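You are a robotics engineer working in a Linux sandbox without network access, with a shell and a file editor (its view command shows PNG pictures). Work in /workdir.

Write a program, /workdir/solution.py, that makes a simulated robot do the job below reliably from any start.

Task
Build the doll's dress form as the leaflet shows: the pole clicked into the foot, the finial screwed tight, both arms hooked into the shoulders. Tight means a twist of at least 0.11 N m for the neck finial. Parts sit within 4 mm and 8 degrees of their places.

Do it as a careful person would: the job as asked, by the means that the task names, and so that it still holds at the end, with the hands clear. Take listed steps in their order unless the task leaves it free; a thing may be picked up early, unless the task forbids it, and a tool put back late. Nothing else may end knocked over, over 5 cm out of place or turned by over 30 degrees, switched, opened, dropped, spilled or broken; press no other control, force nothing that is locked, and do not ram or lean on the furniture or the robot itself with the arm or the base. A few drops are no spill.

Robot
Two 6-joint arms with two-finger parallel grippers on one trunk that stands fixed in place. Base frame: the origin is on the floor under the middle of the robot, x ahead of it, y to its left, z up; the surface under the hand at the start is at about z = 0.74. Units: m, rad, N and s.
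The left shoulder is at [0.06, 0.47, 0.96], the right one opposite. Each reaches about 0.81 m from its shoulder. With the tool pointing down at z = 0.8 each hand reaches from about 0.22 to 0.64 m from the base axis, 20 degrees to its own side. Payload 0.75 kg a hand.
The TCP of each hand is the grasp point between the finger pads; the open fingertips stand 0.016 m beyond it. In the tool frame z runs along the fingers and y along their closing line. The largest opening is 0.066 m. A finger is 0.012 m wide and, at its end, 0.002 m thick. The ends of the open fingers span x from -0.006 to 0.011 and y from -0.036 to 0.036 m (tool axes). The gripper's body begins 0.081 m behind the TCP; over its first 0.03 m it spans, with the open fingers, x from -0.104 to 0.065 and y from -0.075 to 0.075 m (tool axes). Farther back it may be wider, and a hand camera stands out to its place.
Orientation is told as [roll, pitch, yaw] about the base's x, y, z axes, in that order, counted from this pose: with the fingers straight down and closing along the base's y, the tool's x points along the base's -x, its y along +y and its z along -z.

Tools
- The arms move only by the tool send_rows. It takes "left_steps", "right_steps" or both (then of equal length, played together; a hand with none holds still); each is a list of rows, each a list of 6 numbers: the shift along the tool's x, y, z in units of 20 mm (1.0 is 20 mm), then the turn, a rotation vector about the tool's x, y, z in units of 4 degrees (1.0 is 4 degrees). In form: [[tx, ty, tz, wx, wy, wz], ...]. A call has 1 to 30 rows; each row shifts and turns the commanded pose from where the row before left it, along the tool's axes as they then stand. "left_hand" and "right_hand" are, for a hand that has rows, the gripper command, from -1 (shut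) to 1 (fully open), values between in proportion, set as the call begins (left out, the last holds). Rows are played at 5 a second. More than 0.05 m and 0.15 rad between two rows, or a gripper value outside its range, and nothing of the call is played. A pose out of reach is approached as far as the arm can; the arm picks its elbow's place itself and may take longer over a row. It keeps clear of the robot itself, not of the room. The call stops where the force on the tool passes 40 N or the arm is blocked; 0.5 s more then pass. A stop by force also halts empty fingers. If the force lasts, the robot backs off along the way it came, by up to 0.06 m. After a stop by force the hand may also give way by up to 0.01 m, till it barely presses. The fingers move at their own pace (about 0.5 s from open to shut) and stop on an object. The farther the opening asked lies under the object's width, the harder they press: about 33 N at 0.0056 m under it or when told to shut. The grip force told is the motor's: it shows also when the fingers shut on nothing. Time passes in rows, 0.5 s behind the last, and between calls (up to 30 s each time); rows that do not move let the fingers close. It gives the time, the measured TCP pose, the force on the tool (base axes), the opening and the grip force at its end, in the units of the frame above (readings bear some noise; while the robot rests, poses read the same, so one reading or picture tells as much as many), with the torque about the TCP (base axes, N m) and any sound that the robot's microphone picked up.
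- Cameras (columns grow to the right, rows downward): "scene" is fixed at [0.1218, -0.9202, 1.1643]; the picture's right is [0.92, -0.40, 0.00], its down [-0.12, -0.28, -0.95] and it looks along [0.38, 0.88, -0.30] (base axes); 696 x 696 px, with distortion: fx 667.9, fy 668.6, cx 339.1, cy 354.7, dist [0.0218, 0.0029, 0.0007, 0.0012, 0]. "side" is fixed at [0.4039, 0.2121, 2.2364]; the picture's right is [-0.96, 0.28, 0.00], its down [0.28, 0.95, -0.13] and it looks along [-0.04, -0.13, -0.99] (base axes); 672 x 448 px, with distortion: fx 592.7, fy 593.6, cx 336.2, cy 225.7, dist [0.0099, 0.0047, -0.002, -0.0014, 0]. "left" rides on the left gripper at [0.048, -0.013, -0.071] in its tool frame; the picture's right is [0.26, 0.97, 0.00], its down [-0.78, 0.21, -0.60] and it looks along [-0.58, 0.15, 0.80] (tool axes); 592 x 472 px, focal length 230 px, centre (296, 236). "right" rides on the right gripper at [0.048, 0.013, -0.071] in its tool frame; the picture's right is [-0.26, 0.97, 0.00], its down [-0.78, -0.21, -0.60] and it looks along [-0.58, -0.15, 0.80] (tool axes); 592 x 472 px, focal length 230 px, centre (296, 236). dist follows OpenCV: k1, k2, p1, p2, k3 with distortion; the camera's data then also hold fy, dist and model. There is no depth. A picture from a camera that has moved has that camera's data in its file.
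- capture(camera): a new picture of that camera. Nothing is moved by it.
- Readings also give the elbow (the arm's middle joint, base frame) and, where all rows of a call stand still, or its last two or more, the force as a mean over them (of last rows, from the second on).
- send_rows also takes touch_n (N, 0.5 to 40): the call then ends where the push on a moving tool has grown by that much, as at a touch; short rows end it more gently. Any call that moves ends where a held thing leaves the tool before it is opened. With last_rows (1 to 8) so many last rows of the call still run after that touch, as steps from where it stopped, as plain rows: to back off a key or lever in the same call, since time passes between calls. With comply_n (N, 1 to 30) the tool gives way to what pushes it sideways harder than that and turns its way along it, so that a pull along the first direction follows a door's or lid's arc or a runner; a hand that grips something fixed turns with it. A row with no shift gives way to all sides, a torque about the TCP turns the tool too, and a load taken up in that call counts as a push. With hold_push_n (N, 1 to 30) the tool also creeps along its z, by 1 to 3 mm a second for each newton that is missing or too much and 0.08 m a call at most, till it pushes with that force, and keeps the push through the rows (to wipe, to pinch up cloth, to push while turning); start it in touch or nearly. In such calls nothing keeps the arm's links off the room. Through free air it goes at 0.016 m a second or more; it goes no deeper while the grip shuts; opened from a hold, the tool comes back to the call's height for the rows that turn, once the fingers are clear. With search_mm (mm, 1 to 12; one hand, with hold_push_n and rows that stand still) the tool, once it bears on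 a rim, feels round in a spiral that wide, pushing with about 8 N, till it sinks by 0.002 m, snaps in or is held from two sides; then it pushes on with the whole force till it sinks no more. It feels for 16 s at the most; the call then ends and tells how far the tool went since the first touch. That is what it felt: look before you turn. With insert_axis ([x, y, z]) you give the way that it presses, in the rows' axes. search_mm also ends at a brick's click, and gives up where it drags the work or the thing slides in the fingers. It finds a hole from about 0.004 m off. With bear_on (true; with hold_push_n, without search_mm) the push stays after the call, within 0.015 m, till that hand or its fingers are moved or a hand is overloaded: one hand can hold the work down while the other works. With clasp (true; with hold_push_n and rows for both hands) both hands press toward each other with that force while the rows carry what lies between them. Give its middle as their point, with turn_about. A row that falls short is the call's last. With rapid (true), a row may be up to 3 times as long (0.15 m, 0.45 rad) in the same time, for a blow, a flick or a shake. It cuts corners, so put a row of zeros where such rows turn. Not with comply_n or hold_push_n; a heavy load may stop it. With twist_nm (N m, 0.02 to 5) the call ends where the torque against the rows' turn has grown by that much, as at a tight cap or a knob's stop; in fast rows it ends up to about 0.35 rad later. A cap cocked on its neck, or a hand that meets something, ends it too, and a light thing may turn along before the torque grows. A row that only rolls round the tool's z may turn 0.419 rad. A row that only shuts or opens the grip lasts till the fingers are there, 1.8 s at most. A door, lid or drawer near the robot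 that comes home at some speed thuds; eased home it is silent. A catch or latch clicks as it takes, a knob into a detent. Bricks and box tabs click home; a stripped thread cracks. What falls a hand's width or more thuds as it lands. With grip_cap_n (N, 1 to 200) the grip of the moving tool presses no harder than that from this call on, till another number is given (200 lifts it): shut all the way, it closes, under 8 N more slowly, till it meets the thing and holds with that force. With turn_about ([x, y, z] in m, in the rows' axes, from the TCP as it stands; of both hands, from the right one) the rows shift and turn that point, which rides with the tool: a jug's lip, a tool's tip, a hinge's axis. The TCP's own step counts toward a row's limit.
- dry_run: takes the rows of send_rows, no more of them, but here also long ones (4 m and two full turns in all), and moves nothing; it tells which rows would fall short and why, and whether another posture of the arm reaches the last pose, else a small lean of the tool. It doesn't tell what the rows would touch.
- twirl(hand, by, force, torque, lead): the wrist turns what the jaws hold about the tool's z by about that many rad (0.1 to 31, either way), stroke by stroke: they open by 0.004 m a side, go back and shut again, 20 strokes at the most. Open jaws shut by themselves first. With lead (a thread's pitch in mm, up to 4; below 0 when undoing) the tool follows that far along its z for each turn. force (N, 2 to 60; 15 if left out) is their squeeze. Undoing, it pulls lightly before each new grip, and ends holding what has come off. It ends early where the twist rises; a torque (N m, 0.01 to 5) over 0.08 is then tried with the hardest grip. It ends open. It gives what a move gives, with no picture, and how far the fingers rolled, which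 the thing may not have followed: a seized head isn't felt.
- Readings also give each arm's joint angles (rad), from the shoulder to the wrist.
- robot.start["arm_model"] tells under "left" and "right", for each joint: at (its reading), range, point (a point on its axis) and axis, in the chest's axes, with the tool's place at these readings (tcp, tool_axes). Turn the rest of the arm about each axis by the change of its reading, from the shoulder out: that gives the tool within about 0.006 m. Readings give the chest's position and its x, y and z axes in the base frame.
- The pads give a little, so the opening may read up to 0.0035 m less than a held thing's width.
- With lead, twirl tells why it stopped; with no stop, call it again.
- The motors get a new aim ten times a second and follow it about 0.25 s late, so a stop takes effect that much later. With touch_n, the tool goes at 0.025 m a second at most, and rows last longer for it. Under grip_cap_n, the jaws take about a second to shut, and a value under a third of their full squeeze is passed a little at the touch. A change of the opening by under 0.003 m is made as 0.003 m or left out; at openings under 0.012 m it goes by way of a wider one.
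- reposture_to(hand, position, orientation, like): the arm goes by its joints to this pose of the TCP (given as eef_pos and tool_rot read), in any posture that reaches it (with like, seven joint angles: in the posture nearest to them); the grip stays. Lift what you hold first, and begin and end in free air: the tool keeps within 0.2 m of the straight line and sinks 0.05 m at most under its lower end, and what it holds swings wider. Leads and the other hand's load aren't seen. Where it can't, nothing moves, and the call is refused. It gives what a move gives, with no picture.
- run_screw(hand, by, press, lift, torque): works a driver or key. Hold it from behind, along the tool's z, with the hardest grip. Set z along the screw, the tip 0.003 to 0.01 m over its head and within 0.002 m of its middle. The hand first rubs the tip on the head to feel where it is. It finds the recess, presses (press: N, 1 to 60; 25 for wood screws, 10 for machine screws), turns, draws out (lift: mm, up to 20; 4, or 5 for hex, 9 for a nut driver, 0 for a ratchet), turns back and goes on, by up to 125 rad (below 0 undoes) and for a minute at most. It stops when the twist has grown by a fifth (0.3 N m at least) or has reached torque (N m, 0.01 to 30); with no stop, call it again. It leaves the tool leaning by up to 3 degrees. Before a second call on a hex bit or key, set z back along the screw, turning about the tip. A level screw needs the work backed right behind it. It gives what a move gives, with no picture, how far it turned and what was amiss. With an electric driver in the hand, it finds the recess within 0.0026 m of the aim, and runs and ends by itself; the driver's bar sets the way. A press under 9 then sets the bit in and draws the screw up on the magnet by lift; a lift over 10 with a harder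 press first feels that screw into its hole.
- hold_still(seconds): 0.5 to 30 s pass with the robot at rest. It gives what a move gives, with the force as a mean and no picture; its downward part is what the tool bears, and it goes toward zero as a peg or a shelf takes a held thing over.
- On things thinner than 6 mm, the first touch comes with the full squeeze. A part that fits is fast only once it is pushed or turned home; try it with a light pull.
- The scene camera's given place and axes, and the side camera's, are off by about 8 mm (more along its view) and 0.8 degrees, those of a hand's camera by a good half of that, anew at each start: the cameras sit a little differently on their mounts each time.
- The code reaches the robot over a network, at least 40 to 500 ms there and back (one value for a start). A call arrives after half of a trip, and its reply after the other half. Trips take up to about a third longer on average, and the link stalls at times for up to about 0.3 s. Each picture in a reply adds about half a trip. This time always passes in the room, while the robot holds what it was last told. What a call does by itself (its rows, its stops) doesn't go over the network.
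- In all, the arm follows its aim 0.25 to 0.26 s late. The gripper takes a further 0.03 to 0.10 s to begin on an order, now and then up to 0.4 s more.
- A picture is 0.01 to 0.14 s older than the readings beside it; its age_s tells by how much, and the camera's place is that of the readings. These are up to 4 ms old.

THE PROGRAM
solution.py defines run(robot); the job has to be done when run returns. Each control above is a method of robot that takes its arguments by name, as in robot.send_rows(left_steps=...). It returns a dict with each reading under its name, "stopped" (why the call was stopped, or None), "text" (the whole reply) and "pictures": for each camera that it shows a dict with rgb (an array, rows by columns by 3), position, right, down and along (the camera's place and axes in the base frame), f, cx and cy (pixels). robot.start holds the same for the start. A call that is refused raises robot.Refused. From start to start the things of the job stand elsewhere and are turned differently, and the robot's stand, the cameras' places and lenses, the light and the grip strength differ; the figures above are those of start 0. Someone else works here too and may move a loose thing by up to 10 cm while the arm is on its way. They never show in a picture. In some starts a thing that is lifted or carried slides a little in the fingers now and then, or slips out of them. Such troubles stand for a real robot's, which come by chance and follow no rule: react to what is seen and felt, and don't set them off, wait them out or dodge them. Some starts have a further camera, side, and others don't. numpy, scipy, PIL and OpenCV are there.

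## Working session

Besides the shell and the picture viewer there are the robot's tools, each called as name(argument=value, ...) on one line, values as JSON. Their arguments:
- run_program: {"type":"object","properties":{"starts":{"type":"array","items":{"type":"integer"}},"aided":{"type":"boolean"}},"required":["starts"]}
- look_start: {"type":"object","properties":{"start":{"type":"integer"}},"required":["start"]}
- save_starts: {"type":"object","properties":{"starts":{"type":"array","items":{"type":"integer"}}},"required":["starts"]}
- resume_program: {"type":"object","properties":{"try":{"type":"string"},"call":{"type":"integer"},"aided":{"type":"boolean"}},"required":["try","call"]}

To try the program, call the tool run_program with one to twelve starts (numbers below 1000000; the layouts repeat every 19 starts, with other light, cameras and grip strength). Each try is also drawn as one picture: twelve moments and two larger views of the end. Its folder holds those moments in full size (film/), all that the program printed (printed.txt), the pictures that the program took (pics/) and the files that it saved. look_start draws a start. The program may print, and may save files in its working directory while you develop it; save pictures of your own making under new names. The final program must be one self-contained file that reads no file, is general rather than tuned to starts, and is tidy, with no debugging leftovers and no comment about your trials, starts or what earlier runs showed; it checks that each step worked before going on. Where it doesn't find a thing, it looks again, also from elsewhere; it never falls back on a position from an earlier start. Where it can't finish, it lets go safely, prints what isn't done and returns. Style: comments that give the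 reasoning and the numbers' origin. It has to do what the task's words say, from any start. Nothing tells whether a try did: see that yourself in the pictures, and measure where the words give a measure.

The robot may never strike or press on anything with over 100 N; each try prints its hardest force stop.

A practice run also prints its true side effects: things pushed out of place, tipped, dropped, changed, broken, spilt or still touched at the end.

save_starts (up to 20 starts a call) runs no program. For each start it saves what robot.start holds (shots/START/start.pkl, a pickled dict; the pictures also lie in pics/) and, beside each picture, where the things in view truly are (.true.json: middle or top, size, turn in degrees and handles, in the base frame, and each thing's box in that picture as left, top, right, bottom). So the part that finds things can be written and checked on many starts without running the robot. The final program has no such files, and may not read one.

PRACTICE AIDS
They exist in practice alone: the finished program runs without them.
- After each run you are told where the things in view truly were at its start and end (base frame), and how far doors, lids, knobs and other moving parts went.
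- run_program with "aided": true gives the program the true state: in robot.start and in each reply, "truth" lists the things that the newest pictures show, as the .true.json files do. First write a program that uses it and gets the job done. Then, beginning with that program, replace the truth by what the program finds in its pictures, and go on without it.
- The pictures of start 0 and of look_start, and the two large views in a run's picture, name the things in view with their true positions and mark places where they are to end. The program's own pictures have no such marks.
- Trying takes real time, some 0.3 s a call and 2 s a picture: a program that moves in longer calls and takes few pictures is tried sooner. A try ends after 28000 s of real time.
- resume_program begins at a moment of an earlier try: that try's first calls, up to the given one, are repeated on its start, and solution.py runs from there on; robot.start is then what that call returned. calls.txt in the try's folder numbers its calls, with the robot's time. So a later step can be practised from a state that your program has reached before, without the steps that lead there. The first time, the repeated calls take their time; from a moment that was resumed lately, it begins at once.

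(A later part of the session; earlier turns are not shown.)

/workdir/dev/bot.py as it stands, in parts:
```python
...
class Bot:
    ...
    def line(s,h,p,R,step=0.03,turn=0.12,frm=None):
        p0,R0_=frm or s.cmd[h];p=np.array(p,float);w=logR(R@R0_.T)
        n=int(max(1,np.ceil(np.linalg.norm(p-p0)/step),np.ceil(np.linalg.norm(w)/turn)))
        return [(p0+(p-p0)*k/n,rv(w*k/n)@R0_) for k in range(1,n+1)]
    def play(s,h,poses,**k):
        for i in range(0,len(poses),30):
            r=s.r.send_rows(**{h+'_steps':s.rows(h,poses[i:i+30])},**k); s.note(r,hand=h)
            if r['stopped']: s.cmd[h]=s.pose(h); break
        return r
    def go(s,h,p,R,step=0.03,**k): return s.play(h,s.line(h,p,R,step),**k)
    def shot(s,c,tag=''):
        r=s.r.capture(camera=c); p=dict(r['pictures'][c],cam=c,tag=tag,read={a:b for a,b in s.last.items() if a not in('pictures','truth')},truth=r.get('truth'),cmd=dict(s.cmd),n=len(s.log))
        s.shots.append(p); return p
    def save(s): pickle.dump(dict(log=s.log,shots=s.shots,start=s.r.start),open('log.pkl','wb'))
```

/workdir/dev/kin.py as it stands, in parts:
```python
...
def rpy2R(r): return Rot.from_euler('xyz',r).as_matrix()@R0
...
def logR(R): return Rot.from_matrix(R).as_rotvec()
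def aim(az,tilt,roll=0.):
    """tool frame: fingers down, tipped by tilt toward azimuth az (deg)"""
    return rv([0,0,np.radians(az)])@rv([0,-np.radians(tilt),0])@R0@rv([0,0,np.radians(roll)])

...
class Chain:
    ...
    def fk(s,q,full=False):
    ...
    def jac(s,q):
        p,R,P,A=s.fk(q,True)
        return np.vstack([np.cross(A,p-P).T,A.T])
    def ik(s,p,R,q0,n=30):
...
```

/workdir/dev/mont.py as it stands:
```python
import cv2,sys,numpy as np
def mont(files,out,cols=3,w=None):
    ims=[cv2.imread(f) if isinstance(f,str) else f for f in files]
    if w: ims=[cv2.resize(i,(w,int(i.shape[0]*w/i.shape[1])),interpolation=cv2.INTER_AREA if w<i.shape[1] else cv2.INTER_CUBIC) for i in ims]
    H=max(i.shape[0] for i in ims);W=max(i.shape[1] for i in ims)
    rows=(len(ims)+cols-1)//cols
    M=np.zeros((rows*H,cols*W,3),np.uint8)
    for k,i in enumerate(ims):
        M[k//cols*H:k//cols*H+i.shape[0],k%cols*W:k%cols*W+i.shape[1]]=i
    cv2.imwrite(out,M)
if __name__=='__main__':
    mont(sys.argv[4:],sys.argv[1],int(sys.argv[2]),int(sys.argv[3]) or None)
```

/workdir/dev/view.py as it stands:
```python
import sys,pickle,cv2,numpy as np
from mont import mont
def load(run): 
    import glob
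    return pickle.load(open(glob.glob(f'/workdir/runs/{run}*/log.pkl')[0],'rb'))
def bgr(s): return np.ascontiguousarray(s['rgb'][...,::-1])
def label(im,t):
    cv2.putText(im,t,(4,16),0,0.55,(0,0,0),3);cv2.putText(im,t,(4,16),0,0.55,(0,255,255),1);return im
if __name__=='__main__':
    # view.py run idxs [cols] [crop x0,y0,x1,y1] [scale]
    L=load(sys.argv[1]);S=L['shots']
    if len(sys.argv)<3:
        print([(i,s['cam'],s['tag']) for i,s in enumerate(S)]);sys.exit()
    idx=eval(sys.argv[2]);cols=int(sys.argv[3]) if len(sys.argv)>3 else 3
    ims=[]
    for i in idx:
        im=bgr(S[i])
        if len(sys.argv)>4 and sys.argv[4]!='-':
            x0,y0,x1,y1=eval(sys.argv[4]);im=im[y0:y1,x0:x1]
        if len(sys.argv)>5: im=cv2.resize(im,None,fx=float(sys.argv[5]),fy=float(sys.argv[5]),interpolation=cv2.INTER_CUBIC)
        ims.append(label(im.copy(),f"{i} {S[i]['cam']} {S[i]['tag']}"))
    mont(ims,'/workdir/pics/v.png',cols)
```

```bash
cd /workdir
cat >> dev/bot.py <<'E'
def fine_q(ch,r,h):
    q0=np.array(r[h+'_joint angles'])[J];q=q0.copy()
    p=np.array(r[h+'_eef_pos']);R=rpy2R(r[h+'_tool_rot']);el=np.array(r[h+'_elbow'])
    for _ in range(2):
        p1,R1,P,A=ch.fk(q,True)
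        Je=np.cross(A,P[2]-P).T;Je[:,2:]=0
        Jm=np.vstack([np.cross(A,p1-P).T/1e-4,A.T/7e-4,np.eye(6)/7e-4,Je/3e-4])
        e=np.r_[(p-p1)/1e-4,logR(R@R1.T)/7e-4,(q0-q)/7e-4,(el-P[2])/3e-4]
        q=q+np.linalg.lstsq(Jm,e,rcond=None)[0]
    return q
E
cat > solution.py <<'E'
import sys; sys.path.insert(0,'/workdir/dev')
from bot import *
def run(robot):
    b=Bot(robot)
    b.go('right',[0.30,-0.35,1.0],aim(0,0))
    h='left'
    b.go(h,[0.40,0.08,1.02],aim(-90,35))
    ch=b.ch[h]
    q0,_=ch.ik(*b.cmd[h],b.q(h))
    seq=list(np.arange(1,10)*0.004)+list(0.036-np.arange(1,19)*0.004)+list(-0.036+np.arange(1,15)*0.004)+list(0.02+np.arange(1,11)*0.001)+[0.03]*4+[0.06,0.06,0.06,0.07,0.0,0.0,0.0,-0.01,-0.03,0.03,0.032]
    for d in seq:
        b.play(h,[ch.fk(q0+d)]);b.log[-1]['qc']=q0+d;b.log[-1]['d']=d
    rng=np.random.default_rng(0)
    for h,sg in(('left',1),('right',-1)):
        ch=b.ch[h];n=0
        while n<16:
            p=np.array([rng.uniform(0.3,0.52),sg*rng.uniform(0.02,0.38),rng.uniform(0.88,1.05)])
            rad=np.degrees(np.arctan2(p[1]-sg*0.47,p[0]-0.06))
            R=aim(rad+rng.uniform(-80,80),rng.uniform(-5,60))
            if sg<0 and p[0]>0.47: continue
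            q=b.q(h);ok=True
            for pp,RR in b.line(h,p,R):
                q1,e=ch.ik(pp,RR,q)
                if e>1e-4 or np.abs(q1-q).max()>0.35 or (q1<ch.rng[:,0]+0.1).any() or (q1>ch.rng[:,1]-0.1).any() or q1[2]<0.5 or q1[4]<0.25: ok=False;break
                q=q1
            if not ok: continue
            b.go(h,p,R);b.log[-1]['qc']=q;b.shot(h,'cal');n+=1
        b.go(h,[0.30,sg*0.35,1.0],aim(0,0))
    b.save()
E
```

```text
(no output)
```

run_program(starts=[0,7,15])

```text
start 0: the program crashed; ended at 60 s after 62 calls; force stops 0; side effects: none; picture: runs/005_start0/film.png
truly, at the start (base frame, m): dress form foot middle [0.43, 0.06, 0.754], turned -90.0 degrees; pole sleeve middle [0.524, -0.291, 0.77], turned 80.0 degrees; hip block middle [0.3, 0.245, 0.768], turned -90.0 degrees; waist disc middle [0.3, 0.38, 0.749], turned -90.0 degrees; waist block middle [0.4, 0.245, 0.759], turned -90.0 degrees; waist disc middle [0.421, 0.375, 0.749], turned -115.0 degrees; chest block middle [0.5, 0.245, 0.763], turned -90.0 degrees; shoulder block middle [0.5, 0.38, 0.755], turned -90.0 degrees; neck block middle [0.5, -0.21, 0.757], turned -90.0 degrees; padded arm middle [0.365, -0.173, 0.753], turned -90.0 degrees; padded arm middle [0.365, -0.258, 0.753], turned -90.0 degrees; square pole middle [0.402, -0.09, 0.762], turned -90.0 degrees; neck finial middle [0.5, -0.15, 0.761], turned -90.0 degrees; form block tray middle [0.4, 0.31, 0.746], turned -90.0 degrees; form fittings tray middle [0.4, -0.19, 0.748], turned -90.0 degrees
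truly, at the end (base frame, m): dress form foot middle [0.43, 0.06, 0.754], turned -90.0 degrees; pole sleeve middle [0.524, -0.291, 0.77], turned 80.0 degrees; hip block middle [0.3, 0.245, 0.768], turned -90.0 degrees; waist disc middle [0.3, 0.38, 0.749], turned -90.0 degrees; waist block middle [0.4, 0.245, 0.759], turned -90.0 degrees; waist disc middle [0.421, 0.375, 0.749], turned -115.0 degrees; chest block middle [0.5, 0.245, 0.763], turned -90.0 degrees; shoulder block middle [0.5, 0.38, 0.755], turned -90.0 degrees; neck block middle [0.5, -0.21, 0.757], turned -90.0 degrees; padded arm middle [0.365, -0.173, 0.753], turned -90.0 degrees; padded arm middle [0.365, -0.258, 0.753], turned -90.0 degrees; square pole middle [0.402, -0.09, 0.762], turned -90.0 degrees; neck finial middle [0.5, -0.15, 0.761], turned -90.0 degrees; form fittings tray middle [0.4, -0.19, 0.748], turned -90.0 degrees; form block tray middle [0.4, 0.31, 0.746], turned -90.0 degrees; bobbin case middle [0.35, -0.57, 0.747], turned -90.0 degrees
Traceback (most recent call last):
  File "solution.py", line 12, in run
    b.play(h,[ch.fk(q0+d)]);b.log[-1]['qc']=q0+d;b.log[-1]['d']=d
    ~~~~~~^^^^^^^^^^^^^^^^^
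  File "/workdir/dev/bot.py", line 26, in play
    r=s.r.send_rows(**{h+'_steps':s.rows(h,poses[i:i+30])},**k); s.note(r,hand=h)
Refused: row 1 steps farther than a row can; nothing moved

start 7: the program crashed; ended at 54 s after 62 calls; force stops 0; side effects: none; picture: runs/005_start7/film.png
truly, at the start (base frame, m): dress form foot middle [0.38, 0.01, 0.754], turned -90.0 degrees; pole sleeve middle [0.494, -0.438, 0.765], turned -107.0 degrees; hip block middle [0.25, 0.195, 0.768], turned -90.0 degrees; waist disc middle [0.268, 0.369, 0.749], turned 3.0 degrees; waist block middle [0.35, 0.195, 0.759], turned -90.0 degrees; waist disc middle [0.324, 0.293, 0.749], turned -4.0 degrees; chest block middle [0.45, 0.195, 0.763], turned -90.0 degrees; shoulder block middle [0.45, 0.33, 0.755], turned -90.0 degrees; neck block middle [0.526, -0.328, 0.752], turned -140.0 degrees; padded arm middle [0.315, -0.222, 0.753], turned -90.0 degrees; padded arm middle [0.315, -0.307, 0.753], turned -90.0 degrees; square pole middle [0.352, -0.14, 0.762], turned -90.0 degrees; neck finial middle [0.45, -0.2, 0.761], turned -90.0 degrees; form block tray middle [0.35, 0.26, 0.746], turned -90.0 degrees; form fittings tray middle [0.35, -0.24, 0.748], turned -90.0 degrees; leaflet middle [0.68, -0.23, 0.873], turned -86.0 degrees
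truly, at the end (base frame, m): dress form foot middle [0.38, 0.01, 0.754], turned -90.0 degrees; pole sleeve middle [0.494, -0.438, 0.765], turned -107.0 degrees; hip block middle [0.25, 0.195, 0.768], turned -90.0 degrees; waist disc middle [0.268, 0.369, 0.749], turned 3.0 degrees; waist block middle [0.35, 0.195, 0.759], turned -90.0 degrees; waist disc middle [0.324, 0.293, 0.749], turned -4.0 degrees; chest block middle [0.45, 0.195, 0.763], turned -90.0 degrees; shoulder block middle [0.45, 0.33, 0.755], turned -90.0 degrees; neck block middle [0.526, -0.328, 0.752], turned -140.0 degrees; padded arm middle [0.315, -0.222, 0.753], turned -90.0 degrees; padded arm middle [0.315, -0.307, 0.753], turned -90.0 degrees; square pole middle [0.352, -0.14, 0.762], turned -90.0 degrees; neck finial middle [0.45, -0.2, 0.761], turned -90.0 degrees; form fittings tray middle [0.35, -0.24, 0.748], turned -90.0 degrees; form block tray middle [0.35, 0.26, 0.746], turned -90.0 degrees; bobbin case middle [0.3, -0.62, 0.747], turned -90.0 degrees
Traceback (most recent call last):
  File "solution.py", line 12, in run
    b.play(h,[ch.fk(q0+d)]);b.log[-1]['qc']=q0+d;b.log[-1]['d']=d
    ~~~~~~^^^^^^^^^^^^^^^^^
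  File "/workdir/dev/bot.py", line 26, in play
    r=s.r.send_rows(**{h+'_steps':s.rows(h,poses[i:i+30])},**k); s.note(r,hand=h)
Refused: row 1 steps farther than a row can; nothing moved

start 15: the program crashed; ended at 55 s after 62 calls; force stops 0; side effects: none; picture: runs/005_start15/film.png
truly, at the start (base frame, m): dress form foot middle [0.53, 0.01, 0.754], turned -90.0 degrees; pole sleeve middle [0.635, -0.325, 0.77], turned -120.0 degrees; hip block middle [0.4, 0.195, 0.768], turned -90.0 degrees; waist disc middle [0.478, 0.338, 0.749], turned -34.0 degrees; waist block middle [0.5, 0.195, 0.759], turned -90.0 degrees; waist disc middle [0.539, 0.431, 0.744], turned -159.0 degrees; chest block middle [0.6, 0.195, 0.763], turned -90.0 degrees; shoulder block middle [0.6, 0.33, 0.755], turned -90.0 degrees; neck block middle [0.6, -0.26, 0.757], turned -90.0 degrees; padded arm middle [0.465, -0.222, 0.753], turned -90.0 degrees; padded arm middle [0.465, -0.307, 0.753], turned -90.0 degrees; square pole middle [0.502, -0.14, 0.762], turned -90.0 degrees; neck finial middle [0.6, -0.2, 0.761], turned -90.0 degrees; form block tray middle [0.5, 0.26, 0.746], turned -90.0 degrees; form fittings tray middle [0.5, -0.24, 0.748], turned -90.0 degrees
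truly, at the end (base frame, m): dress form foot middle [0.53, 0.01, 0.754], turned -90.0 degrees; pole sleeve middle [0.635, -0.325, 0.77], turned -120.0 degrees; hip block middle [0.4, 0.195, 0.768], turned -90.0 degrees; waist disc middle [0.478, 0.338, 0.749], turned -34.0 degrees; waist block middle [0.5, 0.195, 0.759], turned -90.0 degrees; waist disc middle [0.539, 0.431, 0.744], turned -159.0 degrees; chest block middle [0.6, 0.195, 0.763], turned -90.0 degrees; shoulder block middle [0.6, 0.33, 0.755], turned -90.0 degrees; neck block middle [0.6, -0.26, 0.757], turned -90.0 degrees; padded arm middle [0.465, -0.222, 0.753], turned -90.0 degrees; padded arm middle [0.465, -0.307, 0.753], turned -90.0 degrees; square pole middle [0.502, -0.14, 0.762], turned -90.0 degrees; neck finial middle [0.6, -0.2, 0.761], turned -90.0 degrees; form block tray middle [0.5, 0.26, 0.746], turned -90.0 degrees; form fittings tray middle [0.5, -0.24, 0.748], turned -90.0 degrees; bobbin case middle [0.45, -0.62, 0.747], turned -90.0 degrees
Traceback (most recent call last):
  File "solution.py", line 12, in run
    b.play(h,[ch.fk(q0+d)]);b.log[-1]['qc']=q0+d;b.log[-1]['d']=d
    ~~~~~~^^^^^^^^^^^^^^^^^
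  File "/workdir/dev/bot.py", line 26, in play
    r=s.r.send_rows(**{h+'_steps':s.rows(h,poses[i:i+30])},**k); s.note(r,hand=h)
Refused: row 1 steps farther than a row can; nothing moved
```

```bash
cd /workdir; ls runs
```

```text
002_start3
003_start0
004_start0
005_start0
005_start15
005_start7
```

```bash
cd /workdir; python3 - <<'E'
s=open('solution.py').read()
s=s.replace("b.play(h,[ch.fk(q0+d)])","b.go(h,*ch.fk(q0+d))").replace("def run(robot):\n    b=Bot(robot)\n","def run(robot):\n    b=Bot(robot)\n    try: go(b)\n    finally: b.save()\ndef go(b):\n")
open('solution.py','w').write(s)
E
```

```text
(no output)
```

run_program(starts=[7,15], aided=true)

```text
start 7: the program ran to its end; ended at 157 s after 134 calls; force stops 0; side effects: none; picture: runs/006_start7/film.png
truly, at the start (base frame, m): dress form foot middle [0.38, 0.01, 0.754], turned -90.0 degrees; pole sleeve middle [0.494, -0.438, 0.765], turned -107.0 degrees; hip block middle [0.25, 0.195, 0.768], turned -90.0 degrees; waist disc middle [0.268, 0.369, 0.749], turned 3.0 degrees; waist block middle [0.35, 0.195, 0.759], turned -90.0 degrees; waist disc middle [0.324, 0.293, 0.749], turned -4.0 degrees; chest block middle [0.45, 0.195, 0.763], turned -90.0 degrees; shoulder block middle [0.45, 0.33, 0.755], turned -90.0 degrees; neck block middle [0.526, -0.328, 0.752], turned -140.0 degrees; padded arm middle [0.315, -0.222, 0.753], turned -90.0 degrees; padded arm middle [0.315, -0.307, 0.753], turned -90.0 degrees; square pole middle [0.352, -0.14, 0.762], turned -90.0 degrees; neck finial middle [0.45, -0.2, 0.761], turned -90.0 degrees; form block tray middle [0.35, 0.26, 0.746], turned -90.0 degrees; form fittings tray middle [0.35, -0.24, 0.748], turned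 -90.0 degrees; leaflet middle [0.68, -0.23, 0.873], turned -86.0 degrees
truly, at the end (base frame, m): dress form foot middle [0.38, 0.01, 0.754], turned -90.0 degrees; pole sleeve middle [0.494, -0.438, 0.765], turned -107.0 degrees; hip block middle [0.25, 0.195, 0.768], turned -90.0 degrees; waist disc middle [0.268, 0.369, 0.749], turned 3.0 degrees; waist block middle [0.35, 0.195, 0.759], turned -90.0 degrees; waist disc middle [0.324, 0.293, 0.749], turned -4.0 degrees; chest block middle [0.45, 0.195, 0.763], turned -90.0 degrees; shoulder block middle [0.45, 0.33, 0.755], turned -90.0 degrees; neck block middle [0.526, -0.328, 0.752], turned -140.0 degrees; padded arm middle [0.315, -0.222, 0.753], turned -90.0 degrees; padded arm middle [0.315, -0.307, 0.753], turned -90.0 degrees; square pole middle [0.352, -0.14, 0.762], turned -90.0 degrees; neck finial middle [0.45, -0.2, 0.761], turned -90.0 degrees; form block tray middle [0.35, 0.26, 0.746], turned -90.0 degrees; form fittings tray middle [0.35, -0.24, 0.748], turned -90.0 degrees; bobbin case middle [0.3, -0.62, 0.747], turned -90.0 degrees

start 15: the program ran to its end; ended at 160 s after 134 calls; force stops 0; side effects: none; picture: runs/006_start15/film.png
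truly, at the start (base frame, m): dress form foot middle [0.53, 0.01, 0.754], turned -90.0 degrees; pole sleeve middle [0.635, -0.325, 0.77], turned -120.0 degrees; hip block middle [0.4, 0.195, 0.768], turned -90.0 degrees; waist disc middle [0.478, 0.338, 0.749], turned -34.0 degrees; waist block middle [0.5, 0.195, 0.759], turned -90.0 degrees; waist disc middle [0.539, 0.431, 0.744], turned -159.0 degrees; chest block middle [0.6, 0.195, 0.763], turned -90.0 degrees; shoulder block middle [0.6, 0.33, 0.755], turned -90.0 degrees; neck block middle [0.6, -0.26, 0.757], turned -90.0 degrees; padded arm middle [0.465, -0.222, 0.753], turned -90.0 degrees; padded arm middle [0.465, -0.307, 0.753], turned -90.0 degrees; square pole middle [0.502, -0.14, 0.762], turned -90.0 degrees; neck finial middle [0.6, -0.2, 0.761], turned -90.0 degrees; form block tray middle [0.5, 0.26, 0.746], turned -90.0 degrees; form fittings tray middle [0.5, -0.24, 0.748], turned -90.0 degrees
truly, at the end (base frame, m): dress form foot middle [0.53, 0.01, 0.754], turned -90.0 degrees; pole sleeve middle [0.635, -0.325, 0.77], turned -120.0 degrees; hip block middle [0.4, 0.195, 0.768], turned -90.0 degrees; waist disc middle [0.478, 0.338, 0.749], turned -34.0 degrees; waist block middle [0.5, 0.195, 0.759], turned -90.0 degrees; waist disc middle [0.539, 0.431, 0.744], turned -159.0 degrees; chest block middle [0.6, 0.195, 0.763], turned -90.0 degrees; shoulder block middle [0.6, 0.33, 0.755], turned -90.0 degrees; neck block middle [0.6, -0.26, 0.757], turned -90.0 degrees; padded arm middle [0.465, -0.222, 0.753], turned -90.0 degrees; padded arm middle [0.465, -0.307, 0.753], turned -90.0 degrees; square pole middle [0.502, -0.14, 0.762], turned -90.0 degrees; neck finial middle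 [0.6, -0.2, 0.761], turned -90.0 degrees; form block tray middle [0.5, 0.26, 0.746], turned -90.0 degrees; form fittings tray middle [0.5, -0.24, 0.748], turned -90.0 degrees; bobbin case middle [0.45, -0.62, 0.747], turned -90.0 degrees
```

```bash
cd /workdir; ls runs
```

```text
002_start3
003_start0
004_start0
005_start0
005_start15
005_start7
006_start15
006_start7
```

```bash
cd /workdir/dev; cat > an1.py <<'E'
from bot import *
from view import load
import cv2
np.set_printoptions(precision=1,suppress=True,linewidth=200)
for run in('006_start7','006_start15'):
    L=load(run);ch=Chain(L['start']['arm_model']['left'],np.array(L['start']['chest position']))
    rows=[(l['d'],fine_q(ch,l,'left')-l['qc']+l['d'],l) for l in L['log'] if 'd' in l]
    if run[-1]=='7':
      for d,q,l in rows: print('%5.0f'%(d*1e3),q*1e3,np.array(l['left_force']))
    print('lags')
    for h in('left','right'):
        ch=Chain(L['start']['arm_model'][h],np.array(L['start']['chest position']));prev=None
        for l in L['log']:
            if 'qc' in l and 'd' not in l and l['hand']==h:
                q=fine_q(ch,l,h)
                if prev is not None and h=='left': print(h,np.sign(q-prev).astype(int),(l['qc']-q)*1e3)
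                prev=q
E
python3 an1.py
```

```text
    4 [ 3.2 -2.1  6.1 -3.5  1.5  2.1] [-12.9  10.4  -4.1]
    8 [ 9.4 -1.5  5.5 -3.4  4.3 10.7] [-5.3  4.1  0.2]
   12 [10.2  5.8  4.9  3.2 14.6 12.3] [-5.1  3.9  0.3]
   16 [16.   6.   9.1  5.5 15.9 16.4] [ 1.4 -1.6  4.7]
   20 [19.9  8.8 14.  10.1 15.2 20.1] [ 0.7 -0.4  4.2]
   24 [20.2 13.5 15.9 18.3 25.  21.1] [-1.9  1.2  3.3]
   28 [26.3 15.9 23.2 23.2 24.9 24.8] [-2.   1.7  2.8]
   32 [31.3 20.5 24.9 24.2 27.4 33.3] [ 1.7 -0.9  5.1]
   36 [32.6 24.5 28.  33.  36.2 31.8] [ 1.5 -0.9  4.6]
   32 [35.1 25.3 28.6 27.  37.  34.5] [-3.2  1.1  1.1]
   28 [31.9 25.6 28.1 25.5 32.5 27.9] [ 2.3 -1.7  3.2]
   24 [28.7 25.6 28.6 18.4 27.9 27.3] [-2.8  2.2 -1.2]
   20 [22.9 25.7 28.7 18.6 20.1 22.9] [-0.3 -0.3 -1.3]
   16 [14.9 25.2 19.8 17.4 21.  18.1] [-6.5  5.3 -5.5]
   12 [13.2 25.4 10.7  7.3 21.4 16.2] [-7.   4.5 -5.4]
    8 [11.1 24.2  9.3  5.2 20.5  7.4] [-3.4  2.3 -5.8]
    4 [ 6.7 24.4  2.  -0.2 17.9  7.1] [-4.4  2.2 -6.1]
   -0 [ 4.2 23.9  0.  -5.7  9.5  6.2] [ 5.  -3.2 -2.7]
   -4 [-4.7 24.3 -1.8 -3.5  8.8 -8.6] [ 1.  -1.5 -5.3]
   -8 [ -5.2  21.7  -5.6 -15.6   1.9  -5. ] [ 0.7 -0.9 -7.8]
  -12 [-10.2  16.6  -8.4 -16.2  -5.2  -7.5] [ 2.7 -2.5 -5.8]
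  -16 [-15.7  11.8  -9.8 -16.   -9.2 -18.9] [ 1.1 -0.8 -5.5]
  -20 [-17.1   6.6 -13.5 -26.6 -12.  -17.7] [ 1.4 -0.3 -6. ]
  -24 [-20.4  -0.5 -15.5 -27.1 -19.  -19.5] [ 4.8 -3.5 -3.5]
  -28 [-24.4  -4.  -24.  -31.5 -20.3 -28. ] [ 7.7 -4.8 -2. ]
  -32 [-32.1  -7.9 -24.6 -30.7 -23.8 -33.4] [ 6.2 -4.9 -1.9]
  -36 [-35.1  -9.  -27.9 -35.  -25.3 -41.7] [ 0.3 -0.1 -5.9]
  -32 [-35.8  -9.8 -28.8 -31.8 -29.6 -38.5] [10.  -6.6  0.3]
  -28 [-30.6 -10.4 -29.5 -33.1 -26.8 -29.2] [ 4.6 -3.9 -2.4]
  -24 [-27.8 -10.1 -28.2 -28.3 -20.5 -29.7] [ 5.5 -4.1 -0.1]
  -20 [-23.1 -10.4 -25.8 -26.3 -19.6 -26.4] [10.2 -7.1  3.8]
  -16 [-19.9 -11.  -16.8 -17.6 -19.1 -26.2] [ 9.1 -6.5  2.1]
  -12 [-14.7 -10.8 -15.9 -19.6  -9.5 -10.3] [ 0.9 -0.1 -0.6]
   -8 [-11.1 -10.9 -15.2  -9.3  -2.5 -10.2] [ 2.8 -1.9  3.8]
   -4 [ -7.9 -11.4  -9.8  -9.   -2.3  -6.9] [ 3.9 -1.8  4.8]
    0 [ -5.2 -11.   -3.7  -3.1   4.1  -4.9] [-1.5  1.7  1.4]
    4 [-0.4 -8.6  0.7 -0.4  4.9 -1. ] [-3.2  2.2  1.2]
    8 [ 4.3 -8.1 12.2  4.7  4.8  0.3] [0.7 0.1 3.3]
   12 [ 8.5 -5.4 12.3  7.4  6.9  5.8] [-1.1  1.2  2.5]
   16 [15.1  1.5 12.7  7.3 17.4 20.3] [-2.1  2.4  1.6]
   20 [15.5  2.6 17.4 14.5 20.5 17.2] [ 0.6 -1.4  4.7]
   21 [19.1  3.5 22.6 14.8 20.8 19.2] [ 2.6 -1.7  6.3]
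   22 [19.2  3.8 23.4 16.8 20.2 19.3] [ 1.7 -0.1  4.7]
   23 [19.2  3.9 24.2 17.4 20.6 18.9] [ 2.  -0.4  4.7]
   24 [19.4  8.7 25.2 21.  23.7 19.8] [-2.   1.2  1.6]
   25 [19.3  9.1 25.5 22.4 24.1 19.3] [ 1.7 -1.7  4.7]
   26 [22.4 10.  28.1 22.2 23.3 22.2] [-0.9  1.   4.1]
   27 [24.1 14.7 27.9 21.1 29.7 24.7] [-6.6  5.5 -1.2]
   28 [24.  14.8 28.  22.2 29.6 24.4] [-3.1  2.2  2.2]
   29 [25.7 16.  28.4 23.8 29.7 24.3] [-1.8  1.9  2.7]
   30 [25.9 16.6 28.4 24.5 30.  24.9] [ 2.7 -1.4  5. ]
   30 [26.5 16.4 29.9 24.7 29.3 24.8] [ 2.8 -1.2  5. ]
   30 [26.6 16.7 30.2 24.7 29.1 24.8] [ 2.2 -1.1  5. ]
   30 [26.8 17.  30.3 24.6 29.1 24.8] [ 2.1 -0.8  4.1]
   30 [27.1 16.9 31.3 24.3 29.1 24.8] [ 1.2 -0.8  4.8]
   60 [56.5 47.2 52.8 48.4 55.5 56. ] [ 1.2 -1.4  4.5]
   60 [56.9 48.2 54.4 53.6 56.9 55.5] [-0.4  0.3  3.1]
   60 [56.9 48.1 55.3 53.4 57.  55.6] [-0.4  1.4  3. ]
   70 [66.7 59.  61.5 58.9 69.4 62.9] [ 0.4 -1.9  4.1]
    0 [ 0.1 29.   0.4 -1.4 17.1  2.3] [ 0.2  0.2 -6.4]
    0 [-0.6 28.8 -1.8 -2.5 16.9  2. ] [ 1.7 -1.1 -5.5]
    0 [-0.9 28.2 -2.1 -2.4 16.3  2. ] [ 2.2 -0.8 -5.5]
  -10 [ -8.9  19.7  -9.6 -16.3   3.2  -5.1] [ 0.3 -0.3 -6.7]
  -30 [-27.8   0.4 -25.6 -27.7 -18.1 -24.7] [ 1.2 -0.9 -6.1]
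   30 [25.5 15.2 21.5 18.8 31.1 26. ] [ 1.2 -1.3  4.3]
   32 [26.  16.8 32.1 27.7 30.3 26.8] [ 1.3 -1.4  4.3]
lags
left [-1 -1  1 -1 -1  1] [  3.3 -12.    4.5 -16.6   3.5  17.7]
left [ 1  1 -1 -1 -1  1] [  2.7  22.8 -21.1   0.2   5.1   6. ]
left [-1 -1  1 -1  1  1] [-3.3 -5.8  2.9 -9.4  2.7  8. ]
left [ 1  1 -1  1 -1  1] [  5.8  14.9 -15.5  -0.2  -1.7   3.1]
left [ 1 -1 -1  1  1  1] [  2.5 -26.2  -9.9   4.3   6.2   7.4]
left [-1  1 -1  1 -1 -1] [ -5.4  13.2 -10.   11.3   2.1 -12.7]
left [-1  1 -1  1  1 -1] [ -0.2  10.2 -12.2   6.5   7.6  -4.2]
left [ 1  1 -1 -1  1  1] [  5.8   9.4 -10.9  -7.    8.    1.2]
left [ 1 -1  1 -1 -1  1] [  9.4 -25.9  10.6  -2.2  -2.4  12.6]
left [ 1  1  1 -1 -1  1] [ 2.4 14.5 -9.8 -0.1 -8.7  8.5]
left [-1 -1  1 -1  1  1] [ -2.8 -20.6  -8.8  -6.8   7.8   1.8]
left [ 1 -1 -1  1  1 -1] [  2.5 -12.9   1.7  -0.7  -8.8   0.2]
left [-1  1 -1  1 -1 -1] [ -3.    8.8  -1.6   1.5 -16.3  -3.5]
left [-1 -1  1  1  1 -1] [ -0.8  11.4 -10.1   1.4   3.5  -7.8]
left [ 1  1 -1 -1  1  1] [  2.6  18.6 -25.    3.7  14.6   3.4]
lags
left [-1 -1  1 -1 -1  1] [ 12.6 -15.2   6.8 -25.   -2.1  25.9]
left [ 1  1 -1 -1 -1  1] [  4.5  18.4 -11.5  -3.4   4.9   5.6]
left [-1 -1  1 -1  1  1] [ -5.4 -10.4   0.7 -10.6   4.9  -2.2]
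left [ 1  1 -1  1 -1  1] [  7.4  17.8 -14.7  -5.6   1.7  -1.8]
left [ 1 -1 -1  1  1  1] [  6.7 -16.6 -11.2  -1.8   8.9  12.3]
left [-1  1 -1  1 -1 -1] [  0.8  17.6 -15.4   0.8   4.2  -1.4]
left [-1  1 -1  1  1 -1] [-0.5  5.8 -1.   1.8 -1.7 -5.2]
left [ 1  1 -1 -1  1  1] [ 6.9  5.3  1.3 -7.5 -2.5 -1. ]
left [ 1 -1  1 -1 -1  1] [  4.5 -25.7  12.6  -2.2  -2.5   6. ]
left [ 1  1  1 -1 -1  1] [ 2.9 13.8 -7.9 -5.6 -6.4  8.7]
left [-1 -1  1 -1  1  1] [ -0.1 -19.5 -10.2 -15.3   9.6   7.1]
left [ 1 -1 -1  1  1 -1] [  3.2 -18.3  -4.9  -3.   -2.3  -2.9]
left [-1  1 -1  1 -1 -1] [ 0.3 17.3 -9.2 -5.1 -8.2 -4. ]
left [-1 -1  1  1  1 -1] [  5.   11.4 -11.3  -5.4  -0.6  -2.2]
left [ 1  1 -1 -1  1  1] [ 3.6 14.  -9.7 -4.4  3.9  2.9]
```

```bash
cd /workdir/dev; cat > plot.py <<'E'
import numpy as np,cv2
COL=[(200,0,0),(0,0,220),(0,150,0),(150,0,150),(0,140,200),(100,100,100),(200,150,0)]
def panel(series,title='',W=600,H=330,line=True):
    im=np.full((H,W,3),255,np.uint8)
    xs=np.concatenate([s[0] for s in series]);ys=np.concatenate([s[1] for s in series])
    x0,x1,y0,y1=xs.min(),xs.max()+1e-9,ys.min(),ys.max()+1e-9
    T=lambda x,y:(int(45+(x-x0)/(x1-x0)*(W-55)),int(H-22-(y-y0)/(y1-y0)*(H-45)))
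    for v in np.linspace(y0,y1,6): cv2.line(im,T(x0,v),T(x1,v),(225,)*3);cv2.putText(im,'%.3g'%v,(0,T(x0,v)[1]+4),0,0.38,(0,0,0))
    for v in np.linspace(x0,x1,7): cv2.line(im,T(v,y0),T(v,y1),(225,)*3);cv2.putText(im,'%.3g'%v,(T(v,y0)[0]-14,H-6),0,0.38,(0,0,0))
    for k,(x,y) in enumerate(series):
        P=[T(a,b) for a,b in zip(x,y)]
        for i,p in enumerate(P):
            cv2.circle(im,p,2,COL[k%7],-1)
            if line and i: cv2.line(im,P[i-1],p,COL[k%7],1,16)
    cv2.putText(im,title,(50,14),0,0.5,(0,0,0));return im
E
cat > an2.py <<'E'
from bot import *
from view import load
from plot import panel
from mont import mont
P=[]
for run in('006_start7','006_start15'):
    L=load(run);ch=Chain(L['start']['arm_model']['left'],np.array(L['start']['chest position']))
    D=[];Q=[];T=[]
    for l in L['log']:
        if 'd' in l:
            q=fine_q(ch,l,'left');D.append(l['d']);Q.append(q-l['qc']+l['d']);T.append(ch.jac(q).T@np.r_[l['left_force'],l['left_torque']])
    D,Q,T=map(np.array,(D,Q,T));n=55
    for j in range(6): P.append(panel([((D[:n]-Q[:n,j])*1e3,T[:n,j])],f'{run} j{j} tau vs lag',line=False))
mont(P,'/workdir/pics/v.png',3)
E
python3 an2.py
```

```text
(no output)
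```

View /workdir/pics/v.png

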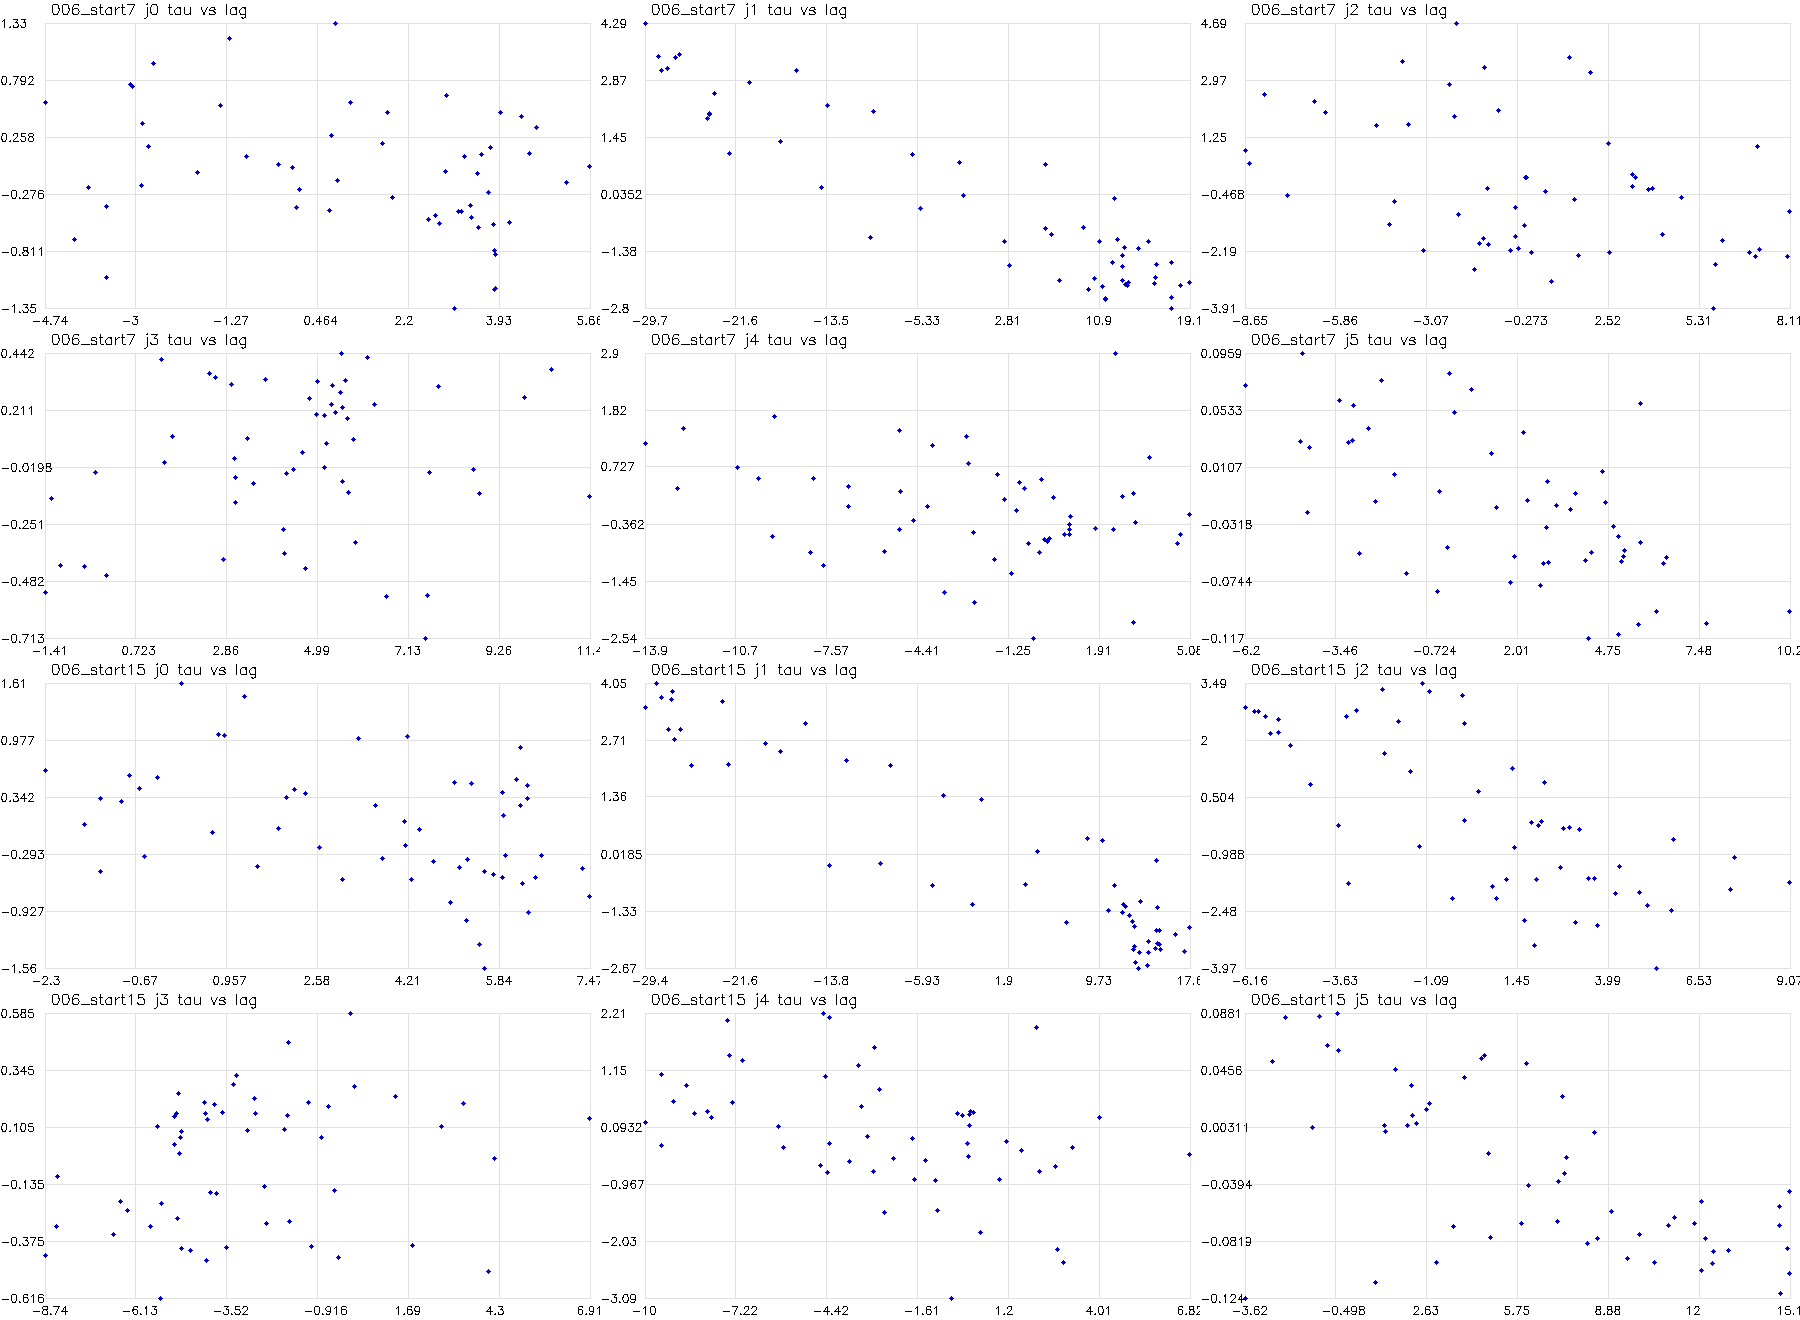

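```bash
cd /workdir; cat > solution.py <<'E'
import sys; sys.path.insert(0,'/workdir/dev')
from bot import *
def run(robot):
    b=Bot(robot)
    try: go(b)
    finally: b.save()
def go(b):
    b.go('right',[0.30,-0.35,1.0],aim(0,0))
    h='left'
    b.go(h,[0.40,0.08,1.02],aim(-90,35))
    ch=b.ch[h]
    q,_=ch.ik(*b.cmd[h],b.q(h))
    for j in (0,5,4,2,1):
        for d in [0.03]+[0.001]*18+[0]*2+[-0.002]*(10 if j!=1 else 0):
            q=q+np.eye(6)[j]*d
            b.go(h,*ch.fk(q));b.log[-1]['qc']=q;b.log[-1]['j']=j
E
cat > dev/an3.py <<'E'
from bot import *
from view import load
from plot import panel
from mont import mont
import sys
P=[]
L=load(sys.argv[1]);ch=Chain(L['start']['arm_model']['left'],np.array(L['start']['chest position']))
for j in (0,5,4,2,1):
    l=[l for l in L['log'] if l.get('j')==j]
    Q=np.array([fine_q(ch,a,'left') for a in l]);C=np.array([a['qc'] for a in l]);x=np.arange(len(l))
    P.append(panel([(x,(Q[:,i]-Q[0,i])*1e3) for i in range(6)]+[(x,(C[:,j]-Q[0,j])*1e3)],f'j{j}'))
    F=np.array([a['left_force']+[10*t for t in a['left_torque']] for a in l])
    P.append(panel([(x,F[:,i]) for i in range(6)],f'force j{j}'))
mont(P,'/workdir/pics/v.png',2)
E
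```

```text
(no output)
```

run_program(starts=[7], aided=true)

```text
start 7: the program ran to its end; ended at 124 s after 147 calls; force stops 0; side effects: none; picture: runs/007_start7/film.png
truly, at the start (base frame, m): dress form foot middle [0.38, 0.01, 0.754], turned -90.0 degrees; pole sleeve middle [0.494, -0.438, 0.765], turned -107.0 degrees; hip block middle [0.25, 0.195, 0.768], turned -90.0 degrees; waist disc middle [0.268, 0.369, 0.749], turned 3.0 degrees; waist block middle [0.35, 0.195, 0.759], turned -90.0 degrees; waist disc middle [0.324, 0.293, 0.749], turned -4.0 degrees; chest block middle [0.45, 0.195, 0.763], turned -90.0 degrees; shoulder block middle [0.45, 0.33, 0.755], turned -90.0 degrees; neck block middle [0.526, -0.328, 0.752], turned -140.0 degrees; padded arm middle [0.315, -0.222, 0.753], turned -90.0 degrees; padded arm middle [0.315, -0.307, 0.753], turned -90.0 degrees; square pole middle [0.352, -0.14, 0.762], turned -90.0 degrees; neck finial middle [0.45, -0.2, 0.761], turned -90.0 degrees; form block tray middle [0.35, 0.26, 0.746], turned -90.0 degrees; form fittings tray middle [0.35, -0.24, 0.748], turned -90.0 degrees; leaflet middle [0.68, -0.23, 0.873], turned -86.0 degrees
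truly, at the end (base frame, m): dress form foot middle [0.38, 0.01, 0.754], turned -90.0 degrees; pole sleeve middle [0.494, -0.438, 0.765], turned -107.0 degrees; hip block middle [0.25, 0.195, 0.768], turned -90.0 degrees; waist disc middle [0.268, 0.369, 0.749], turned 3.0 degrees; waist block middle [0.35, 0.195, 0.759], turned -90.0 degrees; waist disc middle [0.324, 0.293, 0.749], turned -4.0 degrees; chest block middle [0.45, 0.195, 0.763], turned -90.0 degrees; shoulder block middle [0.45, 0.33, 0.755], turned -90.0 degrees; neck block middle [0.526, -0.328, 0.752], turned -140.0 degrees; padded arm middle [0.315, -0.222, 0.753], turned -90.0 degrees; padded arm middle [0.315, -0.307, 0.753], turned -90.0 degrees; square pole middle [0.352, -0.14, 0.762], turned -90.0 degrees; neck finial middle [0.45, -0.2, 0.761], turned -90.0 degrees; form fittings tray middle [0.35, -0.24, 0.748], turned -90.0 degrees; form block tray middle [0.35, 0.26, 0.746], turned -90.0 degrees; bobbin case middle [0.3, -0.62, 0.747], turned -90.0 degrees
```

```bash
cd /workdir/dev; python3 an3.py 007
```

```text
(no output)
```

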